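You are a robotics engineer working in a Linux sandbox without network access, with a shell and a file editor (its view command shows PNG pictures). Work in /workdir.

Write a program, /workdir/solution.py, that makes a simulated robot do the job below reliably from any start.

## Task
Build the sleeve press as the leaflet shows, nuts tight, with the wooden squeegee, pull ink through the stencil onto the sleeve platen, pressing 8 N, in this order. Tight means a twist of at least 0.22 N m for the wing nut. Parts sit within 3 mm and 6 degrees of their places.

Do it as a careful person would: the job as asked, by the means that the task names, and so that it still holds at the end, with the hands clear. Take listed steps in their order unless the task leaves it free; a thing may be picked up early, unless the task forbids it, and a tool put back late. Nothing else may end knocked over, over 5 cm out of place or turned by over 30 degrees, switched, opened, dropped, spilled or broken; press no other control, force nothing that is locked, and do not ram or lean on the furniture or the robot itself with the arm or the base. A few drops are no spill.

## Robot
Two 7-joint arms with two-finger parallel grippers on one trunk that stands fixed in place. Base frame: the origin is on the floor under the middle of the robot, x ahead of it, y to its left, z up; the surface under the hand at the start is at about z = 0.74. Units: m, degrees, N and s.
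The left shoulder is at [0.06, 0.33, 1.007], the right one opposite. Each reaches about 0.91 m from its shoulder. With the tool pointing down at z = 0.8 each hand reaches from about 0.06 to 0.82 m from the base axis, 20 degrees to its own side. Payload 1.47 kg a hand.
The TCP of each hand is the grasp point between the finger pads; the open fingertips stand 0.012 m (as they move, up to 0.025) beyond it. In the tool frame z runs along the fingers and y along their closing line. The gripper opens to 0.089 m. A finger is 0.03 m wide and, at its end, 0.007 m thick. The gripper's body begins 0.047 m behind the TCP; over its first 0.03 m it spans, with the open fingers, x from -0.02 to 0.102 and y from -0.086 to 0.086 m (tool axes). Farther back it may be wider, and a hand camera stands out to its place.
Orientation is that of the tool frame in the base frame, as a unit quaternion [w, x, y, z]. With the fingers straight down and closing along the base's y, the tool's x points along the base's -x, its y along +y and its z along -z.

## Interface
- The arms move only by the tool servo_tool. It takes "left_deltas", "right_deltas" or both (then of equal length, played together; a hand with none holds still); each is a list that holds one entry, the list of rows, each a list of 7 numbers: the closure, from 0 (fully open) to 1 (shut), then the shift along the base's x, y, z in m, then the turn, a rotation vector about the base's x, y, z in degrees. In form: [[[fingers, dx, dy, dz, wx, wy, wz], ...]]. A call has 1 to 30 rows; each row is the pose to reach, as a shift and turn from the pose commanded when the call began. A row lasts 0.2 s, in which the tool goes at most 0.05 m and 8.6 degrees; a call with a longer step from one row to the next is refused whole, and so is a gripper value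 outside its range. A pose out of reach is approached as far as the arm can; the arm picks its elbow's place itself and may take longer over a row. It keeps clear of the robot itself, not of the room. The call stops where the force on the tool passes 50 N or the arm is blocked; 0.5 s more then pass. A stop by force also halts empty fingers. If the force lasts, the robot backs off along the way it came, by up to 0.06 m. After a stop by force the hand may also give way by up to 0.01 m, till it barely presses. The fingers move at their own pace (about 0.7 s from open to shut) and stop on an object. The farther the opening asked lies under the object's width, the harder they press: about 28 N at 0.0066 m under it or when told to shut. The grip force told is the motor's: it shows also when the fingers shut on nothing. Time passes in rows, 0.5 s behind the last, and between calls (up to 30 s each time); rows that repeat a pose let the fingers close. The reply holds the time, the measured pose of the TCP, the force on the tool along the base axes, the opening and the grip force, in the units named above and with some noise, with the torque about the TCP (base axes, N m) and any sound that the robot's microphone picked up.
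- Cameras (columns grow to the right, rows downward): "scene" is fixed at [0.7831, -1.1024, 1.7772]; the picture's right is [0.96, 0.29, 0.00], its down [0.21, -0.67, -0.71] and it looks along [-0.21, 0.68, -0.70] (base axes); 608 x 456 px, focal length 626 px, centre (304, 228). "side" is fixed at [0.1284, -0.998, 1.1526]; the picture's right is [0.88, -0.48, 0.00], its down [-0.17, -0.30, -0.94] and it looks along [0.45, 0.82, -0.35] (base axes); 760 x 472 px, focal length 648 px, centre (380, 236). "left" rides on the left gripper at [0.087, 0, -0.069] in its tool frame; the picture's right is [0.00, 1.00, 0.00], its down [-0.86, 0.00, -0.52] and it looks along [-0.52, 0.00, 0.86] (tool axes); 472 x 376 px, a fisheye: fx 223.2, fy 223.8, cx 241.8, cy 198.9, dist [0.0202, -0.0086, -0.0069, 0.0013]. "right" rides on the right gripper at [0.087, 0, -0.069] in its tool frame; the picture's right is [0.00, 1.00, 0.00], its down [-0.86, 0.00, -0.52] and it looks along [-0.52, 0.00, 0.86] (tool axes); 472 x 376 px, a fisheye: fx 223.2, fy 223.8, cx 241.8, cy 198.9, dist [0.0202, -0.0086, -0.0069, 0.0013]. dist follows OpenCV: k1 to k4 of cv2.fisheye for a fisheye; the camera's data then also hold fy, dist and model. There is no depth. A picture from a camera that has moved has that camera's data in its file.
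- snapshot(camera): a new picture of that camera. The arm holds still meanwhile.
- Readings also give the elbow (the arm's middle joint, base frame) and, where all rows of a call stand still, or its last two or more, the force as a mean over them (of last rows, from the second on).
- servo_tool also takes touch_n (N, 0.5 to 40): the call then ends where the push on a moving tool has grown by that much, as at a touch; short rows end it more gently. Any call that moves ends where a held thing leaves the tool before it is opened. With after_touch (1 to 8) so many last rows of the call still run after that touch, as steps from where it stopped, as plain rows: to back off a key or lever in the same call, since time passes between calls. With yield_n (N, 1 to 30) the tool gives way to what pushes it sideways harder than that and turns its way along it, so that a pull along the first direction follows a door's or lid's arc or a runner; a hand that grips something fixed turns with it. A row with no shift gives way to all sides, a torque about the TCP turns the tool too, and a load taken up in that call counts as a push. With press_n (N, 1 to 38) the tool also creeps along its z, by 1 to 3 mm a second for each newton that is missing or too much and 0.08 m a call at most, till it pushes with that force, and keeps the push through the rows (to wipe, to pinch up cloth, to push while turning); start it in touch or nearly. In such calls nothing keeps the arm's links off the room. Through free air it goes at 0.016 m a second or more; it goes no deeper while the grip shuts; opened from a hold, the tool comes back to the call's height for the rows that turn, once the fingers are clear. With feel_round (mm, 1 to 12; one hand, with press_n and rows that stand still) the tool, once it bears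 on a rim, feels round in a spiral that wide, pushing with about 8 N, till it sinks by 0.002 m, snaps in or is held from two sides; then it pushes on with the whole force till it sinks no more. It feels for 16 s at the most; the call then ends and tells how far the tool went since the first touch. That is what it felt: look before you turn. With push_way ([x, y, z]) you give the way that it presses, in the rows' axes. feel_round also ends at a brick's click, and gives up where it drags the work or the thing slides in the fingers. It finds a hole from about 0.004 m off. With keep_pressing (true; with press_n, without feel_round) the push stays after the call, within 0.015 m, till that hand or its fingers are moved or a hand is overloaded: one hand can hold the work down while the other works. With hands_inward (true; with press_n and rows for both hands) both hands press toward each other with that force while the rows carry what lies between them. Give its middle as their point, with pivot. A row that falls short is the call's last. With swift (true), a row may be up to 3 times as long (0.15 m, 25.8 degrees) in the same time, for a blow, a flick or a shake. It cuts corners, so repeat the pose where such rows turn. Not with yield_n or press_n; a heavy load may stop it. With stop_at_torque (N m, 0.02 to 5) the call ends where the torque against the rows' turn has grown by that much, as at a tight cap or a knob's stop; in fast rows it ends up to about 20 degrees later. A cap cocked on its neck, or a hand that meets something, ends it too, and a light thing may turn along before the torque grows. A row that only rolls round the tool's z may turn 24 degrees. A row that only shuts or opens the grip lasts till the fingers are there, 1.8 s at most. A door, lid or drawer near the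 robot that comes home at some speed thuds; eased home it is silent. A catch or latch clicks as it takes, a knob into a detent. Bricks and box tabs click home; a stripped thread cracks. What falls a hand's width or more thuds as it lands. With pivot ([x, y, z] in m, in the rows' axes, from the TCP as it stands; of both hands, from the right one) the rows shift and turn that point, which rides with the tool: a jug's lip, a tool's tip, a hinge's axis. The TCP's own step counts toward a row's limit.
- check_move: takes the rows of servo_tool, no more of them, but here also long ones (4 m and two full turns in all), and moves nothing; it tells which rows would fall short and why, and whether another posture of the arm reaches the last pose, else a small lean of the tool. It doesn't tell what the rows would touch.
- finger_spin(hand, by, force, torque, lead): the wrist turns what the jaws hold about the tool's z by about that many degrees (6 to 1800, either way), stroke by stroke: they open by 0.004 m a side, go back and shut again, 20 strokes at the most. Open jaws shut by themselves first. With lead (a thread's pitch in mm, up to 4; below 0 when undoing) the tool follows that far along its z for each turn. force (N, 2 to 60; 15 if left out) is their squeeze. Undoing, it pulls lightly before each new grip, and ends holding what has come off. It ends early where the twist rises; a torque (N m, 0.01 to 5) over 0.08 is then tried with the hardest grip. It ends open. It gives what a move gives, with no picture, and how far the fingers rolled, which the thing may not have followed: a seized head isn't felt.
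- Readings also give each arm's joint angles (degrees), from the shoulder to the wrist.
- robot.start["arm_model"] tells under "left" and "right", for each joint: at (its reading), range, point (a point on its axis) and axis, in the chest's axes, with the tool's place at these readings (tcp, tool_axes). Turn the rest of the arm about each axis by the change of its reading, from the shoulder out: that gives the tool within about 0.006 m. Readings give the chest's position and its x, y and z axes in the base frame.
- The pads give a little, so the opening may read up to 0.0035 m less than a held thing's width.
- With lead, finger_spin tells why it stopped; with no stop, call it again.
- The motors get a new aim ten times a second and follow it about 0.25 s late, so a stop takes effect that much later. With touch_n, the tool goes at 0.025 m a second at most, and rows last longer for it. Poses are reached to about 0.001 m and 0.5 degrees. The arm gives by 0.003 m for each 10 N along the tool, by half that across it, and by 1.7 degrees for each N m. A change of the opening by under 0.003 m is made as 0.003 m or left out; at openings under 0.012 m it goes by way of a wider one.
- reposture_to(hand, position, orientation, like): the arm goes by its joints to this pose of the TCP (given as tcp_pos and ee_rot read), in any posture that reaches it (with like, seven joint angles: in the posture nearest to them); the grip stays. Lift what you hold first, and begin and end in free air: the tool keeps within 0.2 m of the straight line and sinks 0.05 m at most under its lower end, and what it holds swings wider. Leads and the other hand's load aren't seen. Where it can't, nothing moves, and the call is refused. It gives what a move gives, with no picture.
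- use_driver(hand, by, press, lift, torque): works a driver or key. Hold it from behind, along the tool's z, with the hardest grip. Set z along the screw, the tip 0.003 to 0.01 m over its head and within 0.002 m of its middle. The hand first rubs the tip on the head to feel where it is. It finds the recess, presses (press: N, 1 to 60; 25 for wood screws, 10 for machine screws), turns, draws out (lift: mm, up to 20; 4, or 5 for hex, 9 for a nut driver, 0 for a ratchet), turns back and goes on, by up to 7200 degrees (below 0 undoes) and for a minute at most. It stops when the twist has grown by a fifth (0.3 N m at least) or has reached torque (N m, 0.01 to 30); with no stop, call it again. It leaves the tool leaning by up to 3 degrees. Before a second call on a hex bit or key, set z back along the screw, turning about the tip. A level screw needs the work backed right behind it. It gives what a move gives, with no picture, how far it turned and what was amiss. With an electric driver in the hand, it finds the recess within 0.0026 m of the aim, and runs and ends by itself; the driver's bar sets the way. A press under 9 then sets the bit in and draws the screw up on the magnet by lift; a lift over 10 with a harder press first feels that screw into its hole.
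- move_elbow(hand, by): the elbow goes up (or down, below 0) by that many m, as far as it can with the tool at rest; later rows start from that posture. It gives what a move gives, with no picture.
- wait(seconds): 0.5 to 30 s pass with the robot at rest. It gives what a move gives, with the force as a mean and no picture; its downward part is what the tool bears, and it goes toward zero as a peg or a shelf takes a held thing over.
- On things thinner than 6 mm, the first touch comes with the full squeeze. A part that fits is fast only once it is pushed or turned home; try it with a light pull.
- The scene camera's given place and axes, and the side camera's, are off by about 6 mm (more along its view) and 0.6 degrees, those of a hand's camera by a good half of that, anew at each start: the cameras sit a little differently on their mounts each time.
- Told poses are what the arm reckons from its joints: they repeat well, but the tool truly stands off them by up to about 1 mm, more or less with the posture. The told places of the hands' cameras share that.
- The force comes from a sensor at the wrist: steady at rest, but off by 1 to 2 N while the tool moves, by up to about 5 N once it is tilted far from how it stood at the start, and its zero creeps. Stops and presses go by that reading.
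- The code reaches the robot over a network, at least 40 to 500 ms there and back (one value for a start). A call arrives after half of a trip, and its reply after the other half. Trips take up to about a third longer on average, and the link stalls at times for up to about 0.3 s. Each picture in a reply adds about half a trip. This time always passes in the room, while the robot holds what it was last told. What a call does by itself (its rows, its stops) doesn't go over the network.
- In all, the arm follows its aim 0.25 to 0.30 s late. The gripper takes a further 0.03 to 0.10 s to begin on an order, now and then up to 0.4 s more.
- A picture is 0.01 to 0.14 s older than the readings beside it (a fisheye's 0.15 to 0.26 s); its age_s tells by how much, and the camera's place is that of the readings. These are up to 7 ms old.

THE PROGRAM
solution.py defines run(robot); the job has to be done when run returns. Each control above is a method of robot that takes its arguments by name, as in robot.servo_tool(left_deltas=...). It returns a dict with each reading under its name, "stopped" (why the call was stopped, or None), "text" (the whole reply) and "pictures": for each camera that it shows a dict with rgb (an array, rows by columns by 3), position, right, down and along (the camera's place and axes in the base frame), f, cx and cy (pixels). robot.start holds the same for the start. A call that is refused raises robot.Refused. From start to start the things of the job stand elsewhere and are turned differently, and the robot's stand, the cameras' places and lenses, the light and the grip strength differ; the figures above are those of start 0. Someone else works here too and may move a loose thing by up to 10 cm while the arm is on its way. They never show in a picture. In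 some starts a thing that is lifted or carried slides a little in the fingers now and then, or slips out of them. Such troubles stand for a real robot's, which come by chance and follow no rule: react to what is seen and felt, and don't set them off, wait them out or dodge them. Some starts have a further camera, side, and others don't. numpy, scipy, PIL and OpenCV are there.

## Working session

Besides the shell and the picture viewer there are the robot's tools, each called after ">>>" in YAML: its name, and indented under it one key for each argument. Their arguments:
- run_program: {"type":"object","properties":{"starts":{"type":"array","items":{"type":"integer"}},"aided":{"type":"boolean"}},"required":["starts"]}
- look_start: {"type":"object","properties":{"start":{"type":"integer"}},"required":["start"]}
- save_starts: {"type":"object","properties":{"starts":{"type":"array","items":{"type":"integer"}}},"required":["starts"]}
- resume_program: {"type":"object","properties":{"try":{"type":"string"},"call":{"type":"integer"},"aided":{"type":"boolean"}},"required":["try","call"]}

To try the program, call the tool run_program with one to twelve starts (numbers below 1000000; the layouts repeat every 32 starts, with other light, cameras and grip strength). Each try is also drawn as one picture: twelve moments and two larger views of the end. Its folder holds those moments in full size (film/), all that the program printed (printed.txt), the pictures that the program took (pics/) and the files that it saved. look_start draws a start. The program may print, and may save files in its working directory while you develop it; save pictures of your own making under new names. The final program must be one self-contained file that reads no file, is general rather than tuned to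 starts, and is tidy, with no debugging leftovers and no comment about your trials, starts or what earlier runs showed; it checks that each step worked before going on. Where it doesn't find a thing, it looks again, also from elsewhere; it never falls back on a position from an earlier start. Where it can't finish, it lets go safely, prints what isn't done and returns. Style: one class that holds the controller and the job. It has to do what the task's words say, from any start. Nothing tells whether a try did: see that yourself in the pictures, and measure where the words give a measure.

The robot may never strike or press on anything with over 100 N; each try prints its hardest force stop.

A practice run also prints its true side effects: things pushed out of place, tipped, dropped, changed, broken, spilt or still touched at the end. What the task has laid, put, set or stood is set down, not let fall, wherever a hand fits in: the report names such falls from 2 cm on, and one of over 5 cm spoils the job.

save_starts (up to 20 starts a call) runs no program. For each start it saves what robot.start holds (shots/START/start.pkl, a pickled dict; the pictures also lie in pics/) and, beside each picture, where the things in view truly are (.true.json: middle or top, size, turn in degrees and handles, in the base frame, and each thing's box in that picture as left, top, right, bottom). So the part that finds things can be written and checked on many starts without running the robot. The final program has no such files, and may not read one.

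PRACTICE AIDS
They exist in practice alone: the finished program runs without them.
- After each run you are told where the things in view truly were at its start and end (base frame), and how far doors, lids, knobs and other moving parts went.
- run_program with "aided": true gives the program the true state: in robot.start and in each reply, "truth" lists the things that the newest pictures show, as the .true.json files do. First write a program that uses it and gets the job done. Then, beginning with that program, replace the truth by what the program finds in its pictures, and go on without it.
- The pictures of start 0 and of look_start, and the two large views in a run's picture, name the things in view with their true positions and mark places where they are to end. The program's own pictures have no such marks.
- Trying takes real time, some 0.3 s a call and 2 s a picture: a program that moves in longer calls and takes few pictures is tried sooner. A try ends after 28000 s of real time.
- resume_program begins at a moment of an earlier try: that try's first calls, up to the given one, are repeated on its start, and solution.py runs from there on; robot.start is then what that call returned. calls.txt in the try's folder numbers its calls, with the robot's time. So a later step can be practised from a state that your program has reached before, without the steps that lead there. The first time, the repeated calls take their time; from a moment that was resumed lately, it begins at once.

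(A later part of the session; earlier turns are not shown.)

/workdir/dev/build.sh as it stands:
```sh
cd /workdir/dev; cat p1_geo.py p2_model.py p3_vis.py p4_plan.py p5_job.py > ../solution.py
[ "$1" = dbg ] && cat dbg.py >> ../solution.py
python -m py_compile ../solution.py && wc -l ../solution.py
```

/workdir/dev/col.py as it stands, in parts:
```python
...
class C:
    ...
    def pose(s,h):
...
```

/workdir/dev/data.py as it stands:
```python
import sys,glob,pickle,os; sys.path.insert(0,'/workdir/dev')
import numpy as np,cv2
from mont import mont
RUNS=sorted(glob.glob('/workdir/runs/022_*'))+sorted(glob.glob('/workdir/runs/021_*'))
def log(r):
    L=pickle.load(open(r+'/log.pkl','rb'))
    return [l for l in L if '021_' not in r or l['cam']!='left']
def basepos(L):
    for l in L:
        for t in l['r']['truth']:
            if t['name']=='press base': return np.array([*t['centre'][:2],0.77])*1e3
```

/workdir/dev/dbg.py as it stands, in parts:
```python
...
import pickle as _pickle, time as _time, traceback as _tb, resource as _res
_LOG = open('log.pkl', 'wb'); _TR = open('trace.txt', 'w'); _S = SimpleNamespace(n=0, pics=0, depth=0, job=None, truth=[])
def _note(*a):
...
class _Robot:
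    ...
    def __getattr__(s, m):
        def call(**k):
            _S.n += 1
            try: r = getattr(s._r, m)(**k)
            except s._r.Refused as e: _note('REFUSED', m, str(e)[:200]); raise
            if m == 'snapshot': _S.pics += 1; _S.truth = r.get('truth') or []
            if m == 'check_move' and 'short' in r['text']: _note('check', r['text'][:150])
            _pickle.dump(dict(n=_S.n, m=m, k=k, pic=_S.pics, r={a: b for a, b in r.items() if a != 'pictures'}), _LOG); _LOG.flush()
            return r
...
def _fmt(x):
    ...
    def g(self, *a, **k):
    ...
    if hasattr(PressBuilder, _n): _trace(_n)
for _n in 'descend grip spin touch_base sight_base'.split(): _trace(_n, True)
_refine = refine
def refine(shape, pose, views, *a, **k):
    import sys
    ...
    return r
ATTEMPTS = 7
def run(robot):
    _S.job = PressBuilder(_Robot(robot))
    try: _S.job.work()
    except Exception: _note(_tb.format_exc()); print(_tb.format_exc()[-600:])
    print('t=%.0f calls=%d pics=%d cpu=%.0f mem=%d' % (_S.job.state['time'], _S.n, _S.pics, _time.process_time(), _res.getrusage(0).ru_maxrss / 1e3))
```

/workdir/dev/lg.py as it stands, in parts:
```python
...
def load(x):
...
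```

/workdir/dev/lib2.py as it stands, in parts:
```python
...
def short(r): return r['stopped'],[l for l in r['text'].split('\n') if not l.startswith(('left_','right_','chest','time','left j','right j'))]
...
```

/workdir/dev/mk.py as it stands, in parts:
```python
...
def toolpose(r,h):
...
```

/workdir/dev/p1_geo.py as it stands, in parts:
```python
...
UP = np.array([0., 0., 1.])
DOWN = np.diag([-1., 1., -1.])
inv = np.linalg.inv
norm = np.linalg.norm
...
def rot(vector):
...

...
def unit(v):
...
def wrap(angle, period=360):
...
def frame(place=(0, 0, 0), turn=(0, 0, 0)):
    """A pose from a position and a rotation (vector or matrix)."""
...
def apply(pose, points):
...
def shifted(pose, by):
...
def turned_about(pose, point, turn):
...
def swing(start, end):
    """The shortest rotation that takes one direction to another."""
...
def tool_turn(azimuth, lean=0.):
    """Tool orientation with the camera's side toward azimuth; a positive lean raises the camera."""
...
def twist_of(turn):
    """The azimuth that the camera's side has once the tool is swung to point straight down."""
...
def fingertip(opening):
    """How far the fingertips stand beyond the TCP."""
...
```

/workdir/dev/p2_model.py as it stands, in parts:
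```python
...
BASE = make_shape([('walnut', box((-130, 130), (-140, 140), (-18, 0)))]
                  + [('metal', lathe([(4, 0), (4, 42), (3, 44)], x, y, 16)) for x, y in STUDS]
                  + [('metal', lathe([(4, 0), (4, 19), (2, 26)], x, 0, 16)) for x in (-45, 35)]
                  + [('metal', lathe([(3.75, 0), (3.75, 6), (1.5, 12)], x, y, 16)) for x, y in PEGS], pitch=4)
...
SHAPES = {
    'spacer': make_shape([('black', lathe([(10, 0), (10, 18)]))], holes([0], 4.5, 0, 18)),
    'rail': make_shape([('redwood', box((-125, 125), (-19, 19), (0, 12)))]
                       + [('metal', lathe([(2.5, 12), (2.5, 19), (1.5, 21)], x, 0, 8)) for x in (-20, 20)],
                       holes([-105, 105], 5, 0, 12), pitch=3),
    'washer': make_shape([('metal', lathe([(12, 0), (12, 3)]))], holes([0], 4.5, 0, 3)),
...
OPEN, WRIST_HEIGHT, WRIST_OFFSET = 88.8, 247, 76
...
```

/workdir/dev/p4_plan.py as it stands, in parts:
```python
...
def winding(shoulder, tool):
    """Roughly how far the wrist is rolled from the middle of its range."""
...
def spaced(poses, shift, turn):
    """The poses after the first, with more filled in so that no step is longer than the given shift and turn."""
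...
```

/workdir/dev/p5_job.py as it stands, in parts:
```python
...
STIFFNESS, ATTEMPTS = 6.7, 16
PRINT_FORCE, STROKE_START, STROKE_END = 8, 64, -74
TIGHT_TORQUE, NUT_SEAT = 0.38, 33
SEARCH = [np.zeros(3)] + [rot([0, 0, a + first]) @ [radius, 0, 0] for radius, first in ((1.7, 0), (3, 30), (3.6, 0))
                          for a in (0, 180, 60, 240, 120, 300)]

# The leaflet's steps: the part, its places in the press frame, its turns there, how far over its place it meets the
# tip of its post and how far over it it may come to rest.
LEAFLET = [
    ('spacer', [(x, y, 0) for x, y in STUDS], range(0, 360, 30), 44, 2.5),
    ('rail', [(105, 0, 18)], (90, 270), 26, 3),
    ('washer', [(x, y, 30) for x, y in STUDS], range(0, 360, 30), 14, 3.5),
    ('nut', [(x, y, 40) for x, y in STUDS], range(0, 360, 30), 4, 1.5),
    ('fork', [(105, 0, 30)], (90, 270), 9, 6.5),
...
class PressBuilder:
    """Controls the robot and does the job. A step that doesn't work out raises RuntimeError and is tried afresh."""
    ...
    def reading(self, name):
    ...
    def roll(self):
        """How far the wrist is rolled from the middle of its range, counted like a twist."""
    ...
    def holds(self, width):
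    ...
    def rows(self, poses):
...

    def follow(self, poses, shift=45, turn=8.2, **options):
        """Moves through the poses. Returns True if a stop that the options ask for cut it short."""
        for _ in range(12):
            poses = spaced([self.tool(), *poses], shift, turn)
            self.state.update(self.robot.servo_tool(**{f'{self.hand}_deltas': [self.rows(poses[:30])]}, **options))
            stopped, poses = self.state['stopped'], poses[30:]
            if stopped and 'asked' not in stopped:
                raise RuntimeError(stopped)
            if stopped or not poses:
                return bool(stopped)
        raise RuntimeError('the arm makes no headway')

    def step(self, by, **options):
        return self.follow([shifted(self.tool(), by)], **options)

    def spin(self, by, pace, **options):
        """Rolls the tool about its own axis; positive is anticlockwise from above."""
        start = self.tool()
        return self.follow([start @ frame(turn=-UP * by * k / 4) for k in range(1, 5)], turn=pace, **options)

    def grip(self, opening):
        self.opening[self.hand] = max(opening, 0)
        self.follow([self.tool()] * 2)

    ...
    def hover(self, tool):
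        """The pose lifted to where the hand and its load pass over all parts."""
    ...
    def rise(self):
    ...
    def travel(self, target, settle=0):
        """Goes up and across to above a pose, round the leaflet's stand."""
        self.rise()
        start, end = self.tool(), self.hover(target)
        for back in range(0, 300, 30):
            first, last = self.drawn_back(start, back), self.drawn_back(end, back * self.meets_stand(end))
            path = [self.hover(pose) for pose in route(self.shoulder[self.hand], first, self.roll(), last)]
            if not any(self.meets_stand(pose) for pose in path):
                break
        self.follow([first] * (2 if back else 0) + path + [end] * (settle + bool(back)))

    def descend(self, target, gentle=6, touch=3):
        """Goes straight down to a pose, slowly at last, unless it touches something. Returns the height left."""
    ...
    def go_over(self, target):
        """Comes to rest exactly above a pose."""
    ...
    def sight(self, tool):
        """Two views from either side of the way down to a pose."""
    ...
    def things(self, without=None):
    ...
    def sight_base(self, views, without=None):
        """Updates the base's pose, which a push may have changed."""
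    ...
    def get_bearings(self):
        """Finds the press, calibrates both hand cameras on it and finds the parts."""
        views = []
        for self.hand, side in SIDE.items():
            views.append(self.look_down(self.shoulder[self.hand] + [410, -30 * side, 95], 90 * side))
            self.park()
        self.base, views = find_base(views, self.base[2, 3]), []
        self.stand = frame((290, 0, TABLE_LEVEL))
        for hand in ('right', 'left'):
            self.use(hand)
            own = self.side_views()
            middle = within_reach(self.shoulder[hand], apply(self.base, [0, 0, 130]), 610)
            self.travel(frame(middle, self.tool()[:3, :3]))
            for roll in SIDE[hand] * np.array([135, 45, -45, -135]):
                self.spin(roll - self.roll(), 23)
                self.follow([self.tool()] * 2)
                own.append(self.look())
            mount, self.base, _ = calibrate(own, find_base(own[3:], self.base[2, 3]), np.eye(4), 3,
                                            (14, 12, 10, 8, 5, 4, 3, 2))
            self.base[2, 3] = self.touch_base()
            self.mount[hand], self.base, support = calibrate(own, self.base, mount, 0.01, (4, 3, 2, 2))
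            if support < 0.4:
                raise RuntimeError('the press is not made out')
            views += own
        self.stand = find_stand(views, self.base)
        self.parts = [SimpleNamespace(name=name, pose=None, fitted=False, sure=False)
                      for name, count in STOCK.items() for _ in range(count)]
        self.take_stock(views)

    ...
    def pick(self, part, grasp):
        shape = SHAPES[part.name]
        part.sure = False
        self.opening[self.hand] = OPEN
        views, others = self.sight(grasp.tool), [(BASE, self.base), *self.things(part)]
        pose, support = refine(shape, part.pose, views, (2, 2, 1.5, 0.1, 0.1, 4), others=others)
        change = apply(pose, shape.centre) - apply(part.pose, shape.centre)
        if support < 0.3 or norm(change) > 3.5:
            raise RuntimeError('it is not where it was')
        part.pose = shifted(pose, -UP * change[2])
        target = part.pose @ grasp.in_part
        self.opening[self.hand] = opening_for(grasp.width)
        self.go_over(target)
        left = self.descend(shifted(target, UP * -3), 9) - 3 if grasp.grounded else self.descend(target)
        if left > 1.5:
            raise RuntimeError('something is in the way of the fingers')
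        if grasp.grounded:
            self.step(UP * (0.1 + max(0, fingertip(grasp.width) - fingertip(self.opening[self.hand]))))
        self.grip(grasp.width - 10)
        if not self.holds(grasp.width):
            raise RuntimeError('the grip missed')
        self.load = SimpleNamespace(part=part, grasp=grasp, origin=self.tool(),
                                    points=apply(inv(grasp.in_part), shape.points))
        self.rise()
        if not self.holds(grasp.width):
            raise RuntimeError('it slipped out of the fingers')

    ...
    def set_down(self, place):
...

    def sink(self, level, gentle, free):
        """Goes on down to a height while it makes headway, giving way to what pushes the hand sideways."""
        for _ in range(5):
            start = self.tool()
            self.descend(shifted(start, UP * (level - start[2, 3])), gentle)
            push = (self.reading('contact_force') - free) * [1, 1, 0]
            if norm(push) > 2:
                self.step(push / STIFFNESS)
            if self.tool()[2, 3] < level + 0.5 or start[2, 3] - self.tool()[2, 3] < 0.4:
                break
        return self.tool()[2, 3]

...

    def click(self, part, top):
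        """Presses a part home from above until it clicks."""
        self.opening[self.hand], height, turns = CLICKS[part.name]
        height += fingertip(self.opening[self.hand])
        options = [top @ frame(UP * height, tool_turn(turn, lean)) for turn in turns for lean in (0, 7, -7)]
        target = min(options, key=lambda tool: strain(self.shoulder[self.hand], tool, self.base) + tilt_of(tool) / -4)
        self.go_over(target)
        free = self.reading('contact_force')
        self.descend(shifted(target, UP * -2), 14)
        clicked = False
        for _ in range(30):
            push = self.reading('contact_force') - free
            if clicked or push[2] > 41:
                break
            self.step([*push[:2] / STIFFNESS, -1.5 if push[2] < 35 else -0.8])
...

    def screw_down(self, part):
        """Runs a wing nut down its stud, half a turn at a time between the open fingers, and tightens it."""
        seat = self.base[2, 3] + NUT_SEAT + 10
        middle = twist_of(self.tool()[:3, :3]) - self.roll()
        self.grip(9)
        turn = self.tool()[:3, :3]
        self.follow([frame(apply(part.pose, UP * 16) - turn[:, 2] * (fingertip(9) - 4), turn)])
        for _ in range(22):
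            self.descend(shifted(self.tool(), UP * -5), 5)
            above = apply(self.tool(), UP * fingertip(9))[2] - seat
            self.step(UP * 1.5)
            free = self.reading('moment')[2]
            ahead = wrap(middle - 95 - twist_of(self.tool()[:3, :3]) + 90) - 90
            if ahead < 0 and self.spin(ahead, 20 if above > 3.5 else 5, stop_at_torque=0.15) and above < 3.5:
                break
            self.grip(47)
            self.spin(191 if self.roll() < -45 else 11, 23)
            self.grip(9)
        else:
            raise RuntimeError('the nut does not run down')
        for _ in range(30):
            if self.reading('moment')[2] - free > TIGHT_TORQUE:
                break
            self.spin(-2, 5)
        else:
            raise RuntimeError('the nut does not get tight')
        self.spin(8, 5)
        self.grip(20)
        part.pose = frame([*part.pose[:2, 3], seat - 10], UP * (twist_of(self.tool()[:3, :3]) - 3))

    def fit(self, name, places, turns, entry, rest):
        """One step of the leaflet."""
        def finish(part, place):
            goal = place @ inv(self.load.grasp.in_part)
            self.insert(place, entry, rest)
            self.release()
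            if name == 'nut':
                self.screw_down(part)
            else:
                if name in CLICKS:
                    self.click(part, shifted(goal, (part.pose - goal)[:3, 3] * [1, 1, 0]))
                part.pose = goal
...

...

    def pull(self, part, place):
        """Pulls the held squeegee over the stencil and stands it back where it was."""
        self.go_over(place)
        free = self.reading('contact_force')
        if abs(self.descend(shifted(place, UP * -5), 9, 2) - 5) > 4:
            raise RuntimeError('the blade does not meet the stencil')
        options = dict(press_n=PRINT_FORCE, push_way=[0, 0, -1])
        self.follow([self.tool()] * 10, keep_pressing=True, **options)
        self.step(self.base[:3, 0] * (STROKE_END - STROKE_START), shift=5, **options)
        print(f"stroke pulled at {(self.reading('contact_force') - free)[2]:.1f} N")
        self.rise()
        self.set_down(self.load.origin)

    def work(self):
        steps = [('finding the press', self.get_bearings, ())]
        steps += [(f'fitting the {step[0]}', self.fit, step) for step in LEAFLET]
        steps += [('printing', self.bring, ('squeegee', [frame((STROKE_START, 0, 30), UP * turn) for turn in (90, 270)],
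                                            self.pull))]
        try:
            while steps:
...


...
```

```bash
cd /workdir; grep -n "pick nut\|insert <" runs/025_start2/trace.txt | tail -12 | cut -c1-120; sed -n 345,372p runs/025_start2/trace.txt | cut -c1-140; sed -n 402,428p runs/025_start2/trace.txt | cut -c1-140
```

```text
268: 663.0 #418  insert <105.0 -0.0 44.7|0> 26 3
292: 722.4 #455  insert <105.0 -0.0 44.7|0> 26 3
311: 761.6 #483  insert <105.0 -105.0 54.0|0> 14 3.5
327: 795.9 #507  insert <105.0 105.0 54.0|0> 14 3.5
340: 816.7 #524  pick nut<-154.5 -227.8 -9.3|90> t90 grasp(right w38 l-26 g1)
354: 860.0 #546  pick nut<-119.0 -221.2 -18.0|0> t0 grasp(right w3 l0 g0)
360: 877.3 #559  insert <105.0 -105.0 76.3|0> 4 1.5
412: 988.9 #653  pick nut<-118.8 -222.2 -17.9|1> t1 grasp(right w3 l0 g0)
418:1007.4 #666  insert <105.0 -105.0 76.3|0> 4 1.5
509:1225.2 #782  pick nut<-4.2 -420.2 -10.0|90> t90 grasp(right w38 l0 g1)
523:1271.7 #805  pick nut<-99.6 -325.2 -18.0|0> t0 grasp(right w3 l0 g0)
529:1291.3 #818  insert <105.0 105.0 76.3|0> 4 1.5
 848.7 #537   = descend <-110.4 -233.0 5.3|46> 10 -> 5.0 F [-0.3  0.4  0. ] M0.00 w37.4 <-110.5 -233.1 10.3|46>
 849.9 #538   = grip 47 -> None F [-0.3  0.3 -0.2] M-0.01 w46.6 <-110.5 -233.1 10.2|46>
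 851.8 #539  find nut
 851.8 #539   inspect nut<-118.3 -222.5 -8.8|18> t18
 860.0 #545    locate nut ['<-119.0 -221.2 -18.0|0> 0.68+0.65']
 860.0 #545   = inspect nut<-119.0 -221.2 -18.0|0> t0 -> None F [-0.1  0.4 -0.1] M-0.01 w88.8 cpu0.7
 860.0 #545  = find -> nut<-119.0 -221.2 -18.0|0> t0 F [-0.1  0.4 -0.1] M-0.01 w88.8 cpu0.7
 860.0 #545  plan nut<-119.0 -221.2 -18.0|0> t0 [24] 0
 860.0 #546  = plan -> plan(grasp(right w3 l0 g0) fit><105.0 -105.0 76.3|0> c0.0) F [-0.1  0.4 -0.1] M-0.01 w88.8 cpu0.3
 860.0 #546  pick nut<-119.0 -221.2 -18.0|0> t0 grasp(right w3 l0 g0)
 864.1 #550   refine pick moved [-0.5  0.2 -0.7] turn [-0.   0.   0.5] sup 0.70 vs wing nut [-0.1  0.2 -1. ] t0
 870.5 #553   = descend <-119.5 -221.2 18.3|0> -> -0.4 F [-0.3 -0.1  0. ] M0.00 w14.8 <-119.2 -221.4 17.9|1>
 871.7 #554   = grip -7 -> None F [-0.1  0.   1.1] M-0.01 w3.7 <-119.1 -221.4 18.5|1>
 877.3 #559   refine sight_base moved [-0.6  0.6  0. ] turn [ 0.  -0.   0.1] sup 0.68 vs press base [-0.4 -0.1 -0.3] t0
 877.3 #559  = sight_base [2] nut<-119.2 -221.5 -18.0|0> t0 -> None F [-0.3  0.2 -0.2] M-0.01 w3.7 <105.6 -70.4 108.7|0>
 877.3 #559  insert <105.0 -105.0 76.3|0> 4 1.5
 881.0 #562   = descend <105.0 -105.0 83.3|0> 2 -> -0.0 F [-0.3  0.1 -0.5] M0.00 w3.7 <105.2 -105.1 83.3|0>
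 883.6 #564   = descend <105.0 -105.0 74.3|0> 9 -> 5.8 F [-0.3  0.4  0.1] M0.00 w3.7 <105.1 -105.1 80.1|0>
 885.0 #565   = descend <105.1 -105.1 74.3|0> 9 -> 6.0 F [-1.3 -0.4 -0.3] M0.00 w3.7 <105.0 -105.1 80.3|0>
 888.2 #568   = descend <106.8 -105.2 74.3|0> 9 -> 6.5 F [-0.2  0.3  0.2] M0.00 w3.7 <106.6 -104.8 80.8|0>
 889.5 #569   = descend <106.6 -104.8 74.3|0> 9 -> 6.5 F [-0.2  0.2  0. ] M0.00 w3.7 <106.6 -104.8 80.8|0>
 893.1 #572   = descend <103.2 -104.2 74.3|0> 9 -> 5.8 F [-0.5  0.2 -0.1] M0.00 w3.7 <103.6 -104.9 80.1|0>
 894.4 #573   = descend <103.6 -104.9 74.3|0> 9 -> 5.6 F [-0.3  0.1 -0.3] M-0.01 w3.7 <103.5 -104.8 79.9|0>
 897.6 #576   = descend <105.6 -103.4 74.3|0> 9 -> 6.4 F [-0.1  0.2  0.2] M-0.01 w3.7 <105.5 -103.3 80.7|0>
 899.0 #577   = descend <105.5 -103.3 74.3|0> 9 -> 6.4 F [-0.3  0.3  0.2] M0.00 w3.7 <105.5 -103.3 80.7|0>
 902.2 #580   = descend <104.5 -106.7 74.3|0> 9 -> 6.7 F [-0.2  0.2  0.2] M0.00 w3.7 <104.5 -106.4 81.0|0>
 903.6 #581   = descend <104.5 -106.4 74.3|0> 9 -> 5.3 F [-0.9  1.2 -0.9] M-0.01 w3.7 <104.3 -105.9 79.6|1>
 905.0 #582   = descend <104.3 -105.9 74.3|1> 9 -> 6.2 F [-0.5  0.8  0.1] M0.00 w3.7 <104.3 -106.0 80.5|0>
 970.5 #640  recover
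 980.3 #644   = descend <-118.9 -221.9 15.5|1> 9 -> 3.1 F [-0.4  0.4 -0.2] M0.00 w3.7 <-119.3 -222.5 18.6|1>
 981.7 #645   = grip 14 -> None F [-0.3  0.2 -0.1] M-0.01 w14.1 <-119.1 -222.5 18.6|0>
 983.5 #646  find nut
 983.5 #646   inspect nut<-119.6 -222.1 -17.7|1> t1
 988.9 #652    locate nut ['<-118.8 -222.2 -17.9|1> 0.67+0.69']
 988.9 #652   = inspect nut<-118.8 -222.2 -17.9|1> t1 -> None F [-0.2  0.4  0.1] M0.00 w88.8 cpu0.6
 988.9 #652  = find -> nut<-118.8 -222.2 -17.9|1> t1 F [-0.2  0.4  0.1] M0.00 w88.8 cpu0.6
 988.9 #652  plan nut<-118.8 -222.2 -17.9|1> t1 [24] 1
 988.9 #653  = plan -> plan(grasp(right w3 l0 g0) fit><105.0 -105.0 76.3|0> c0.5) F [-0.2  0.4  0.1] M0.00 w88.8 cpu0.2
 988.9 #653  pick nut<-118.8 -222.2 -17.9|1> t1 grasp(right w3 l0 g0)
 993.5 #657   refine pick moved [-0.6 -0.2 -0.1] turn [0.  0.  0.1] sup 0.67 vs wing nut [-0.3  0.1 -0.3] t0
1000.4 #660   = descend <-119.3 -222.7 18.4|1> -> -0.0 F [-0.1  0.  -0.2] M-0.01 w14.4 <-119.8 -222.7 18.3|1>
1001.6 #661   = grip -7 -> None F [-0.3  0.2  0.2] M-0.01 w3.7 <-119.7 -223.0 18.5|1>
1007.4 #666   refine sight_base moved [-0.4  0.2  0. ] turn [ 0.  -0.  -0.1] sup 0.67 vs press base [-0.8  0.1 -0.3] t0
1007.4 #666  = sight_base [2] nut<-118.5 -222.9 -17.9|1> t1 -> None F [-0.3  0.1 -0.3] M0.00 w3.7 <105.3 -69.7 107.8|0>
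1007.4 #666  insert <105.0 -105.0 76.3|0> 4 1.5
1011.2 #669   = descend <105.0 -105.0 83.3|0> 2 -> 0.5 F [-0.3  0.1 -0.4] M-0.01 w3.7 <105.1 -104.6 83.8|0>
1013.9 #671   = descend <105.5 -104.6 74.3|0> 9 -> 6.0 F [-0.6  0.2  0.3] M0.00 w3.7 <105.4 -104.7 80.3|0>
1015.2 #672   = descend <105.4 -104.7 74.3|0> 9 -> 6.0 F [-0.5  0.1  0.3] M-0.01 w3.7 <105.4 -104.8 80.3|0>
1018.6 #675   = descend <106.9 -104.8 74.3|0> 9 -> 5.9 F [0.  0.3 0.1] M-0.01 w3.7 <106.8 -104.7 80.2|0>
1020.0 #676   = descend <106.8 -104.7 74.3|0> 9 -> 5.9 F [-0.1  0.1  0.4] M-0.01 w3.7 <106.8 -104.7 80.2|0>
1023.9 #679   = descend <103.5 -105.1 74.3|0> 9 -> 2.1 F [-0.4  0.1  0. ] M-0.01 w3.7 <103.6 -105.5 76.4|0>
1025.3 #680   = descend <103.6 -105.5 74.3|0> 9 -> 2.1 F [-0.3  0.2  0.3] M-0.01 w3.7 <103.6 -105.5 76.4|0>
1026.7 #681   = descend <103.6 -105.5 73.8|0> 8 -> 2.6 F [-0.4  0.2  0.4] M-0.01 w3.7 <103.6 -105.5 76.4|0>
1027.9 #682  = grip 14 -> None F [-0.2  0.2  0.2] M-0.01 w14.1 <103.6 -105.5 76.4|0>
1027.9 #682  screw_down nut<103.5 -105.4 40.1|0> t0
```

```bash
cd /workdir; awk '$1>700 && $1<1005' runs/025_start27/trace.txt | awk '{ if ($0 ~ /= descend/ && $0 ~ /w3\./) { n++; if (n%2==0) next; printf "%s %s | ", $(NF-2)" "$(NF-1), $NF } else print substr($0,1,140) }' | cut -c1-700
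```

```text
 700.6 #410    locate nut ['<88.3 -85.2 20.0|0> 0.00+0.22']
 700.6 #410   !! inspect it is not where it was
 700.6 #410  !! find it is not where it was
 700.6 #410  recover
 700.6 #410  find nut
 700.6 #410   inspect nut<-5.0 -445.5 -0.1|85> t85
 708.6 #416    locate nut ['<-2.8 -445.9 -10.0|89> 0.88+0.51']
 708.6 #416   = inspect nut<-2.8 -445.9 -10.0|89> t89 -> None F [0.9 0.4 0.2] M-0.03 w88.4 cpu1.3
 708.6 #416  = find -> nut<-2.8 -445.9 -10.0|89> t89 F [0.9 0.4 0.2] M-0.03 w88.4 cpu1.3
 708.6 #416  plan nut<-2.8 -445.9 -10.0|89> t89 [24] 2
 708.6 #417  = plan -> plan(grasp(right w38 l0 g1) stage><-4.1 -390.4 12.9|69> c5.3) F [0.9 0.4 0.2] M-0.03 w88.4 cpu0.4
 708.6 #417  pick nut<-2.8 -445.9 -10.0|89> t89 grasp(right w38 l0 g1)
 715.2 #421   refine pick moved [-0.4  0.1 -0.2] turn [-0.   0.   0.1] sup 0.60 vs wing nut [-0.8 -0.3 -0. ] t90
 723.5 #424   = descend <11.9 -427.9 4.3|0> 9 -> 0.5 F [1.3 0.2 2.2] M-0.04 w47.6 <12.0 -428.0 4.8|0>
 726.3 #426   = grip 28 -> None F [0.9 0.1 2.7] M-0.04 w36.8 <12.1 -428.0 6.4|0>
 728.1 #427  set_down <-4.1 -390.4 12.9|69>
 737.7 #430   = descend <-4.1 -390.4 7.9|69> 10 -> 4.4 F [1.6 0.2 0.7] M0.15 w36.8 <-3.6 -390.8 12.3|69>
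 738.9 #431   = grip 47 -> None F [1.5 0.2 0.5] M0.16 w47.2 <-3.7 -390.8 12.3|69>
 740.8 #432  find nut
 740.8 #432   inspect nut<-0.9 -383.6 -15.9|20> t20
 749.2 #438    locate nut ['<-1.2 -384.0 -17.8|1> 0.66+0.66']
 749.2 #438   = inspect nut<-1.2 -384.0 -17.8|1> t1 -> None F [ 1.6 -0.4  0.1] M-0.03 w88.8 cpu0.7
 749.2 #438  = find -> nut<-1.2 -384.0 -17.8|1> t1 F [ 1.6 -0.4  0.1] M-0.03 w88.8 cpu0.7
 749.2 #438  plan nut<-1.2 -384.0 -17.8|1> t1 [24] 2
 749.2 #439  = plan -> plan(grasp(right w3 l0 g0) fit><105.0 -105.0 76.3|0> c0.7) F [ 1.6 -0.4  0.1] M-0.03 w88.8 cpu0.2
 749.2 #439  pick nut<-1.2 -384.0 -17.8|1> t1 grasp(right w3 l0 g0)
 753.6 #443   refine pick moved [-0.4 -0.  -0.6] turn [ 0.   0.  -0.2] sup 0.71 vs wing nut [-1.   0.7 -0.4] t0
 760.3 #446   = descend <-2.3 -384.4 18.5|1> -> -0.0 F [1.9 0.1 0.9] M-0.03 w14.0 <-2.7 -383.9 18.5|1>
 761.8 #447   = grip -7 -> None F [1.4 0.5 0.3] M-0.04 w3.6 <-2.2 -384.3 18.2|1>
 768.0 #452   refine sight_base moved [-0.1 -0.  -0. ] turn [-0.  -0.  -0.1] sup 0.72 vs press base [-1.2 -0.2 -0. ] t0
 768.0 #452  = sight_base [2] nut<-1.2 -384.0 -17.8|1> t1 -> None F [ 1.2 -0.1  0.5] M-0.04 w3.6 <104.3 -70.1 108.6|0>
 768.0 #452  insert <105.0 -105.0 76.3|0> 4 1.5
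<105.2 -105.4 83.1|0> | <104.9 -105.3 80.4|0> | <106.3 -105.1 82.1|0> | <104.1 -105.3 81.8|0> | <104.9 -105.3 80.9|0> | <104.9 -104.9 81.8|0> | <105.7 -105.1 81.3|0> | <105.4 -105.3 80.8|0> | <104.0 -105.4 81.3|0> | <105.3 -104.7 80.7|0> | <104.9 -105.5 80.4|0> | <103.9 -104.7 82.1|0> | <106.9 -105.2 83.8|0> | <103.8 -105.4 81.5|1> | <103.9 -105.5 81.6|0> | <104.1 -104.6 82.3|0> | <105.8 -105.5 83.0|0> |  861.2 #537  !! insert it does not go on
 861.2 #537  recover
<-1.2 -384.0 18.5|1> |  872.7 #542   = grip 14 -> None F [ 1.3 -0.2  0.4] M-0.04 w14.0 <-1.2 -384.0 18.5|1>
 874.6 #543  find nut
 874.6 #543   inspect nut<-0.5 -383.7 -17.7|1> t1
 880.4 #549    locate nut ['<-0.5 -383.5 -17.9|1> 0.67+0.68']
 880.4 #549   = inspect nut<-0.5 -383.5 -17.9|1> t1 -> None F [ 1.3 -0.3  0.4] M-0.04 w88.4 cpu0.6
 880.4 #549  = find -> nut<-0.5 -383.5 -17.9|1> t1 F [ 1.3 -0.3  0.4] M-0.04 w88.4 cpu0.6
 880.4 #549  plan nut<-0.5 -383.5 -17.9|1> t1 [24] 3
 880.4 #550  = plan -> plan(grasp(right w3 l0 g0) fit><105.0 -105.0 76.3|0> c0.9) F [ 1.3 -0.3  0.4] M-0.04 w88.4 cpu0.1
 880.4 #550  pick nut<-0.5 -383.5 -17.9|1> t1 grasp(right w3 l0 g0)
 885.3 #554   refine pick moved [-0.1  0.2 -0.7] turn [ 0.   0.  -0.1] sup 0.73 vs wing nut [-0.3  0.6 -0.5] t0
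 892.5 #557   = descend <-1.0 -383.2 18.4|1> -> -0.4 F [ 1.5 -0.6  0.1] M-0.03 w14.4 <0.1 -383.0 17.9|1>
 893.8 #558   = grip -7 -> None F [ 1.5 -0.6 -0.1] M-0.04 w3.6 <0.1 -383.0 17.9|1>
 899.7 #563   refine sight_base moved [ 0.2  0.3 -0. ] turn [-0.  -0.   0.1] sup 0.73 vs press base [-1.1  0.1 -0. ] t0
 899.7 #563  = sight_base [2] nut<-1.1 -383.6 -17.9|1> t1 -> None F [ 1.4 -0.4  0.4] M-0.04 w3.6 <104.7 -70.5 109.1|0>
 899.7 #563  insert <105.0 -105.0 76.3|0> 4 1.5
<105.6 -105.5 79.9|0> | <107.4 -104.9 82.1|0> | <104.7 -105.2 81.2|0> | <106.5 -104.9 81.0|0> | <105.0 -105.6 80.8|0> | <105.8 -105.3 79.9|0> | <107.8 -104.3 82.7|0> | <103.4 -106.2 82.9|0> | <105.1 -105.1 80.4|0> | <104.9 -106.3 82.1|1> | <105.2 -105.7 80.0|0> | <104.0 -104.9 83.0|0> | <106.1 -105.5 80.3|0> | <103.2 -105.7 83.0|1> | <106.2 -104.8 80.0|0> | <104.3 -105.9 81.4|0> | <104.3 -104.8 81.2|1> | <106.4 -105.7 81.3|0> | 1000.4 #654  !! insert it does not go on
1000.4 #654  recover
```

```bash
cd /workdir; for s in 0 2 13 19 20 27; do echo "== $s"; awk '/pick rail/{print substr($0,1,110)} /insert <105.0 -?0.0/{f=1; print substr($0,1,70); next} f&&/= descend/{printf "%s %s %s %s F%s%s%s | ", $(NF-2), $(NF-1), $NF, $(NF-3),$(NF-7),$(NF-6),$(NF-5)} f&&/!!|= grip/{f=0; print ($0~/!!/)?"FAIL":"OK"}' runs/025_start$s/trace.txt | sed 's/|0>//g' | cut -c1-420; done
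```

```text
== 0
 248.0 #145  pick rail<223.8 -308.8 -21.9|4> t4 grasp(right w38 l0 g0)
 321.0 #190  pick rail<222.6 -309.0 -21.7|3> t3 grasp(right w38 l0 g0)
 396.7 #238  pick rail<223.0 -307.6 -21.5|3> t3 grasp(right w38 l0 g0)
 450.1 #267  pick rail<223.8 -308.1 -21.6|4> t4 grasp(right w38 l0 g0)
 511.3 #301  pick rail<224.1 -306.9 -21.7|4> t4 grasp(right w38 l7 g0)
 541.0 #323  pick rail<288.1 -316.9 -30.0 t0 grasp(right w38 l14 g1)
== 2
 642.2 #405  pick rail<126.8 -303.9 -18.0 t0 grasp(right w38 l0 g0)
 663.0 #418  insert <105.0 -0.0 44.7 26 3
<104.8 0.4 73.5 w38.1 F0.0.1-0.6] | <104.4 0.2 64.1 w38.1 F0.10.-0.8] | <104.6 -0.3 57.3 w38.1 F[-0.40.1-0.5] | <104.4 0.1 54.3 w38.1 F[-0.10.1-0.6] | <104.5 -0.5 48.1 w38.1 F0.10.7-0.2] | <104.6 -0.5 48.5 w38.1 F[-0.40.10.4] | FAIL
 696.1 #441  pick rail<124.1 -305.0 -18.0 t0 grasp(right w38 l0 g0)
 722.4 #455  insert <105.0 -0.0 44.7 26 3
<105.0 0.0 74.5 w38.1 F[-0.20.3-0.7] | <105.0 -0.1 70.1 w38.1 F[-0.40.-0.4] | <104.8 -0.4 65.3 w38.1 F[-2.20.2-0.1] | <104.5 0.0 56.8 w38.1 F[-0.30.10.1] | <104.5 0.1 56.2 w38.1 F0.1-1.] | <104.6 0.3 44.5 w38.1 F[-0.60.1-0.4] | <104.6 0.2 44.5 w38.1 F[-0.80.5-0.1] | OK
== 13
 314.8 #173  pick rail<127.2 -304.7 -17.9 t0 grasp(right w38 l28 g1)
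 376.0 #208  pick rail<125.6 -305.5 -18.0 t0 grasp(right w38 l28 g1)
 437.4 #243  pick rail<126.6 -305.4 -18.0 t0 grasp(right w38 l28 g1)
 513.8 #282  pick rail<127.9 -305.7 -18.0 t0 grasp(right w38 l28 g1)
 590.0 #321  pick rail<128.1 -305.0 -18.0 t0 grasp(right w38 l28 g1)
 654.5 #357  pick rail<128.7 -306.3 -18.0 t0 grasp(right w38 l28 g1)
== 19
 302.2 #175  pick rail<223.1 -300.6 -21.0|3> t3 grasp(right w38 l28 g0)
 362.4 #208  pick rail<223.1 -300.1 -18.3|5> t5 grasp(right w38 l28 g0)
 429.1 #250  pick rail<223.5 -302.2 -20.8|4> t4 grasp(right w38 l28 g0)
 489.8 #284  pick rail<223.4 -302.1 -21.0|3> t3 grasp(right w38 l28 g0)
== 20
 258.3 #171  pick rail<125.3 -304.4 -18.0 t0 grasp(right w38 l0 g0)
 277.1 #184  insert <105.0 0.0 44.7 26 3
<105.0 0.3 73.6 w37.8 F0.-0.3-0.6] | <104.9 -0.2 64.4 w37.8 F[-0.2-0.5-0.5] | <104.9 -0.5 56.4 w37.8 F[-0.2-0.20.7] | <104.8 -0.5 56.3 w37.8 F[-0.3-0.30.9] | FAIL
 306.4 #204  pick rail<124.7 -305.2 -18.0 t0 grasp(right w38 l0 g0)
 330.9 #217  insert <105.0 0.0 44.7 26 3
<105.1 -0.5 75.4 w37.8 F0.30.-0.5] | FAIL
 356.2 #233  pick rail<124.9 -305.4 -18.0 t0 grasp(right w38 l0 g0)
 408.8 #270  pick rail<124.5 -304.9 -18.0 t0 grasp(right w38 l0 g0)
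 428.9 #283  insert <105.0 -0.0 44.7 26 3
<105.0 0.4 74.0 w37.8 F[-0.3-0.3-0.5] | <105.0 -0.1 64.3 w37.8 F[-0.4-0.4-0.7] | <104.8 -0.2 48.0 w37.8 F[-0.7-0.2-0.7] | <104.7 -0.2 47.3 w37.8 F[-0.6-0.4-0.8] | <105.1 -0.1 45.2 w37.8 F[-0.3-0.20.2] | <105.1 -0.1 45.2 w37.8 F0.-0.20.3] | OK
== 27
 303.1 #188  pick rail<218.4 -320.0 -21.1|4> t4 grasp(right w38 l0 g0)
 326.3 #201  insert <105.0 -0.0 44.7 26 3
<104.3 0.2 74.0 w38.0 F0.80.4-0.6] | <105.5 -0.3 64.4 w38.0 F0.90.9-0.9] | <105.3 -0.2 47.1 w38.0 F0.5-0.10.7] | <105.2 -0.3 46.6 w38.0 F0.90.3-0.2] | <105.3 -0.2 47.0 w38.0 F0.7-0.20.8] | OK
```

```bash
cd /workdir
python - <<'E'
import re
p='/workdir/dev/p5_job.py'; s=open(p).read()
def rep(a,b):
    global s
    assert s.count(a)==1,(s.count(a),a)
    s=s.replace(a,b)
def between(a,b,new):
    global s
    i=s.index(a); j=s.index(b,i); s=s[:i]+new+s[j:]
between("SEARCH = [","\n# The leaflet's steps","")
rep("TIGHT_TORQUE, NUT_SEAT = 0.38, 33","TIGHT_TORQUE, NUT_SEAT = 0.4, 33")
between("    def follow(","    def step(",'''    def follow(self, poses, shift=45, turn=8.2, **options):
        """Moves through the poses. Returns True if a stop that the options ask for cut it short."""
        for _ in range(12):
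            poses = spaced([self.tool(), *poses], shift, turn)
            self.state.update(self.robot.servo_tool(**{f'{self.hand}_deltas': [self.rows(poses[:30])]}, **options))
            stopped = self.state['stopped']
            if stopped and 'left the tool' in stopped and not self.load:
                away = [norm((inv(self.tool()) @ pose - np.eye(4)) * [50, 50, 50, 1]) for pose in poses[:30]]
                poses = poses[np.argmin(away):]
            elif stopped and 'asked' not in stopped:
                raise RuntimeError(stopped)
            elif stopped or len(poses) <= 30:
                return bool(stopped)
            else:
                poses = poses[30:]
        raise RuntimeError('the arm makes no headway')

''')
between("    def spin(","    def grip(",'''    def spin(self, start, by, pace, **options):
        """Rolls the tool from a pose about that pose's own axis; positive is anticlockwise from above."""
        return self.follow([start @ frame(turn=-UP * by * k / 3) for k in (1, 2, 3)], turn=pace, **options)

''')
rep("self.spin(roll - self.roll(), 23)","self.spin(self.tool(), roll - self.roll(), 23)")
rep('''        self.load = SimpleNamespace(part=part, grasp=grasp, origin=self.tool(),
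''','''        aside = unit(target[:3, 0] * [1, 1, 0])
        grasp.in_part = inv(part.pose) @ shifted(target, aside * (aside @ (self.tool() - target)[:3, 3]))
        self.load = SimpleNamespace(part=part, grasp=grasp, origin=self.tool(),
''')
between("    def sink(","    def click(",'''    def sink(self, level, free):
        """Goes slowly on down to a height while it makes headway, giving way to what pushes the hand sideways."""
        for _ in range(6):
            start = self.tool()[2, 3]
            push = (self.reading('contact_force') - free) * [1, 1, 0]
            if norm(push) > 1.5:
                self.step(push / STIFFNESS)
            if not self.step(UP * (level - self.tool()[2, 3]), shift=1.2, touch_n=4) or start - self.tool()[2, 3] < 0.4:
                break
        return self.tool()[2, 3]

    def feel_round(self, middle, radius):
        """Bears lightly on what holds the part up while the hand spirals outward, so that it drops where it fits."""
        self.step(UP * -1.5)
        middle = shifted(middle, UP * (self.tool() - middle)[2, 3])
        sway = min(3, 50 * radius / SHAPES[self.load.part.name].radius)
        centre, phase = (middle @ inv(self.load.grasp.in_part))[:3, 3], self.random.uniform(0, 360)
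        count = max(22, int(4.5 * radius ** 2))
        self.follow([shifted(turned_about(middle, centre, UP * sway * share * np.sin(0.9 * k)),
                             rot(UP * (phase + 360 * share * max(2, radius / 0.7))) @ [radius * share, 0, 0])
                     for k, share in enumerate(np.sqrt(np.linspace(0, 1, count)))], shift=1.6, touch_n=8)

    def insert(self, place, entry, rest):
        """Lowers the held part over its posts to its seat, feeling for the way wherever it catches."""
        self.go_over(place)
        if self.descend(shifted(place, UP * (entry + 6)), 0) > 2:
            raise RuntimeError('something is in the way')
        self.follow([shifted(place, UP * (entry + 5))])
        free, caught, tries = self.reading('contact_force'), self.hover(place), 0
        while (gap := self.sink(place[2, 3] - 2.5, free) - place[2, 3]) > rest:
            if self.tool()[2, 3] < caught[2, 3] - 2.5:
                caught, tries = self.tool(), 0
            if tries == 4:
                raise RuntimeError('it does not go down')
            self.feel_round(caught, (1.3 + 0.4 * tries) * (1.6 if gap > entry - 2.5 else 1))
            tries += 1
        if not self.holds(self.load.grasp.width):
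            raise RuntimeError('it slipped out of the fingers')

''')
between("    def screw_down(","    def fit(",'''    def screw_down(self, part):
        """Runs a wing nut down its stud, half a turn at a time between the open fingers, and tightens it."""
        def centred():
            tool = self.tool()
            return frame([*home[:2], tool[2, 3]], swing(tool[:3, 2], axis) @ tool[:3, :3])

        seat, axis = self.base[2, 3] + NUT_SEAT, self.tool()[:3, 2]
        home = apply(part.pose, UP * 16) - axis * (fingertip(9) - 4)
        last = twist_of(self.tool()[:3, :3]) - self.roll() - 95
        self.grip(9)
        self.follow([frame(home, self.tool()[:3, :3])])
        for _ in range(24):
            self.descend(shifted(centred(), UP * -5), 5)
            above = apply(self.tool(), UP * fingertip(9))[2] - 10 - seat
            free = self.reading('moment')[2]
            ahead = wrap(last - twist_of(self.tool()[:3, :3]) + 90) - 90
            self.step(UP * 1.5)
            if ahead < 0 and self.spin(centred(), ahead, 20 if above > 2.5 else 11, stop_at_torque=0.15) and above < 3:
                break
            self.grip(47)
            self.spin(centred(), 191 if self.roll() < -45 else 11, 23)
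            self.grip(9)
        else:
            raise RuntimeError('the nut does not run down')
        for _ in range(25):
            if (torque := self.reading('moment')[2] - free) > TIGHT_TORQUE:
                break
            self.spin(self.tool(), -np.clip((TIGHT_TORQUE - torque) * 35, 2.5, 8), 5)
        else:
            raise RuntimeError('the nut does not get tight')
        self.grip(24)
        part.pose = frame([*part.pose[:2, 3], seat], UP * (twist_of(self.tool()[:3, :3]) + 11))
        print(f'nut tightened with {torque:.2f} N m')

    def confirm(self, part):
        """Looks whether a part sits in its place."""
        self.opening[self.hand] = OPEN
        self.rise()
        views = self.sight(self.tool())
        self.sight_base(views)
        refine(SHAPES[part.name], part.pose, views, (2, 2, 3, 3, 3, 3), others=[(BASE, self.base), *self.things(part)])

''')
rep('''            self.rise()
            part.fitted = True
''','''            self.rise()
            part.fitted = True
            self.confirm(part)
''')
between("    def pull(","    def work(",'''    def pull(self, part, place):
        """Pulls the held squeegee over the stencil and stands it back where it was."""
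        self.go_over(place)
        free = self.reading('contact_force')
        if abs(self.descend(shifted(place, UP * -5), 9, 2) - 5) > 4:
            raise RuntimeError('the blade does not meet the stencil')
        options = dict(press_n=PRINT_FORCE, push_way=[0, 0, -1], keep_pressing=True)
        for _ in range(3):
            self.follow([self.tool()] * 10, **options)
            lack = PRINT_FORCE - (self.reading('contact_force') - free)[2]
            if abs(lack) < 0.4:
                break
            options['press_n'] += np.clip(lack, -2, 2)
        self.step(self.base[:3, 0] * (STROKE_END - STROKE_START), shift=5, **options)
        print(f"stroke pulled at {(self.reading('contact_force') - free)[2]:.1f} N")
        self.rise()
        self.set_down(self.load.origin)

''')
open(p,'w').write(s)
p='/workdir/dev/dbg.py'; s=open(p).read()
rep("'descend grip spin touch_base sight_base'","'descend grip spin touch_base sight_base sink feel_round'")
rep("            _S.n += 1\n","            _S.n += 1\n            if _S.job and _S.job.state['time'] > _CAP and not _S.capped: _S.capped = True; raise KeyError('cap')\n")
rep("job=None, truth=[])","job=None, truth=[], capped=False)")
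rep("    except Exception: _note(_tb.format_exc()); print(_tb.format_exc()[-600:])","    except KeyError as e: _note(_tb.format_exc()); print('stopped', e)\n    except Exception: _note(_tb.format_exc()); print(_tb.format_exc()[-600:])")
rep("ATTEMPTS = 7\n","import os as _os\n_START = int(_os.getcwd().rsplit('start', 1)[1]); _CAP = 1e9\nexec(open('/workdir/dev/variant.py').read())\n")
open(p,'w').write(s)
E
cat > dev/variant.py <<'E'
ATTEMPTS = 8; _CAP = 1150
if _START in (2, 13, 17, 27): LEAFLET[4:] = []; PressBuilder.pull = None
else: LEAFLET[2:4] = []
if _START in (13, 5, 8):
    def _fr(self, middle, radius):
        self.follow([shifted(middle, UP * (self.tool() - middle)[2, 3])])
        self.state.update(self.robot.servo_tool(**{f'{self.hand}_deltas': [self.rows([self.tool()] * 2)]}, press_n=6, feel_round=max(2, round(radius + 0.5)), push_way=[0, 0, -1]))
        _note('builtin', self.state['stopped'], [l for l in self.state['text'].split('\n') if 'fe' in l or 'sank' in l][:2], _fmt(self.tool()), self.reading('contact_force'))
        self.step(UP * 0.5)
    PressBuilder.feel_round = _fr
if PressBuilder.pull is None:
    _bring = PressBuilder.bring
    PressBuilder.bring = lambda self, name, *a: None if name == 'squeegee' else _bring(self, name, *a)
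E
bash dev/build.sh dbg; python --version; ls runs/025_start2 | head -20; cat runs/025_start2/*.txt | grep -i "nut\|went" | grep -v "^ *[0-9]" | head
```

```text
1583 ../solution.py
Python 3.13.15
calls.txt
film
film.png
log.pkl
pics
printed.txt
solution.py
trace.txt
nut: it does not go on
nut: stopped in row 4 (right hand): the held thing left the tool; the commanded pose is now the measured one
nut: it is not where it was
nut: it is not where it was
nut: it is not where it was
nut: it is not where it was
nut: it is not where it was
Gave up: the nut does not get into its place. Not done: fitting the nut, fitting the fork, fitting the riser, fitting the platen, fitting the pad, fitting the screen, printing.
```

```bash
cd /workdir/dev; cat > mock.py <<'E'
from mk import *
import pickle
class R:
    class Refused(Exception): pass
    def __init__(s):
        s.start=pickle.load(open('/workdir/shots/0/start.pkl','rb')); s.T=toolpose(s.start,'right'); s.floor=-1e9; s.n=0; s.w=.088; s.mz=0; s.fz=0; s.hook=None; s.t=0
    def servo_tool(s,right_deltas,**k):
        rows=np.array(right_deltas[0]); s.n+=1; assert 1<=len(rows)<=30
        d=np.diff(np.vstack([np.zeros(7),rows]),axis=0); assert norm(d[:,1:4],axis=1).max()<=.05
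        s.t+=.5+.2*len(rows)
        T=frame(s.T[:3,3]+rows[-1,1:4]*1e3,rot(rows[-1,4:])@s.T[:3,:3]); stop=None
        if T[2,3]<s.floor: T[2,3]=s.floor; stop='asked' if 'touch_n' in k else None
        s.T=T; s.w=max((1-rows[-1,0])*.0888,getattr(s,'held',0))
        if s.hook: stop=s.hook(s,rows,k) or stop
        q=np.roll(Rotation.from_matrix(T[:3,:3]).as_quat(),1)
        return {'stopped':stop,'text':'','right_tcp_pos':T[:3,3]/1e3,'right_ee_rot':q,'right_width':s.w,'right_contact_force':[0,0,s.fz],'right_moment':[0,0,s.mz],'right_joint angles':[0]*6+[-winding(np.array([60,-330,1007]),T)]}
r=R(); j=PressBuilder(r); j.follow([frame((500,-200,900),tool_turn(0))])
part=SimpleNamespace(name='rail',pose=None); g=SimpleNamespace(in_part=frame((0,0,27),DOWN),width=38)
j.load=SimpleNamespace(part=part,grasp=g,points=apply(inv(g.in_part),SHAPES['rail'].points),origin=j.tool()); r.held=.038
place=j.base@frame((105,0,18),UP*90)@g.in_part; r.floor=place[2,3]+26
def hook(s,rows,k):
    if k.get('touch_n')==8: print('spiral',len(rows),(rows[-1,1:]*[1e3,1e3,1e3,1,1,1]).round(1)); s.floor-=np.random.choice([0,13])
r.hook=hook; j.insert(place,26,3); print('insert ok',r.n,r.t)
part.name='nut'; part.pose=j.base@frame((105,-105,40)); j.load=None; r.held=0; r.floor=-1e9; r.hook=None; j.follow([frame(part.pose[:3,3]+UP*36.5,tool_turn(30))]); r.floor=770+50+25.2; r.t=0
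def hook(s,rows,k):
    if 'stop_at_torque' in k:
        s.floor+=rows[-1,6]/360*1.25 if rows[-1,6]<0 else -.625
        if s.floor<770+43+25.2: s.mz=.2; return 'asked'
    elif s.mz: s.mz+=.05
r.hook=hook; j.screw_down(part); print('screw ok',r.n,r.t)
r.hook=None; r.floor=-1e9; part.name='squeegee'; g.in_part=frame((0,0,65),DOWN); g.width=22; r.held=.022; j.follow([frame((500,-200,950),tool_turn(0))])
j.load=SimpleNamespace(part=part,grasp=g,points=apply(inv(g.in_part),SHAPES['squeegee'].points),origin=frame((500,-200,865),tool_turn(0))); r.floor=865
j.pull(part,j.base@frame((64,0,30),UP*90)@g.in_part); print('pull ok')
part.name='pad'; r.floor=770+37+25; j.opening['right']=88; r.held=0
def hook(s,rows,k): s.fz+=3
r.hook=hook
try: j.click(part,j.base@frame((-110,55,0)))
except RuntimeError as e: print(e)
E
python mock.py
```

```text
spiral 22 [-1.6 -1.3  0.   0.   0.   0. ]
spiral 30 [ 3.7 -0.1  0.   0.   0.   0. ]
spiral 4 [-0.6  3.7  0.   0.   0.  -0.6]
spiral 30 [-2.8 -4.5  0.   0.   0.   0.6]
spiral 21 [ 3.  -0.6  0.   0.   0.   0.1]
spiral 22 [1.3 0.1 0.  0.  0.  0. ]Traceback (most recent call last):
  File "/workdir/dev/mock.py", line 23, in <module>
    r.hook=hook; j.insert(place,26,3); print('insert ok',r.n,r.t)
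                 ~~~~~~~~^^^^^^^^^^^^
  File "<string>", line 1392, in insert
RuntimeError: it slipped out of the fingers
```

```bash
cd /workdir/dev; sed -i "s/r.held=.038$/r.held=.038; j.opening['right']=28/; s/r.held=.022;/r.held=.022; j.opening['right']=12;/" mock.py; python mock.py | tail -8
```

```text
spiral 22 [-1.5 -1.   0.   0.   0.   0. ]
spiral 23 [ 3.8 -0.1  0.   0.   0.   0. ]
insert ok 20 62.000000000000014
nut tightened with 0.45 N m
screw ok 98 117.89999999999999
stroke pulled at 0.0 N
pull ok
it does not click home
```

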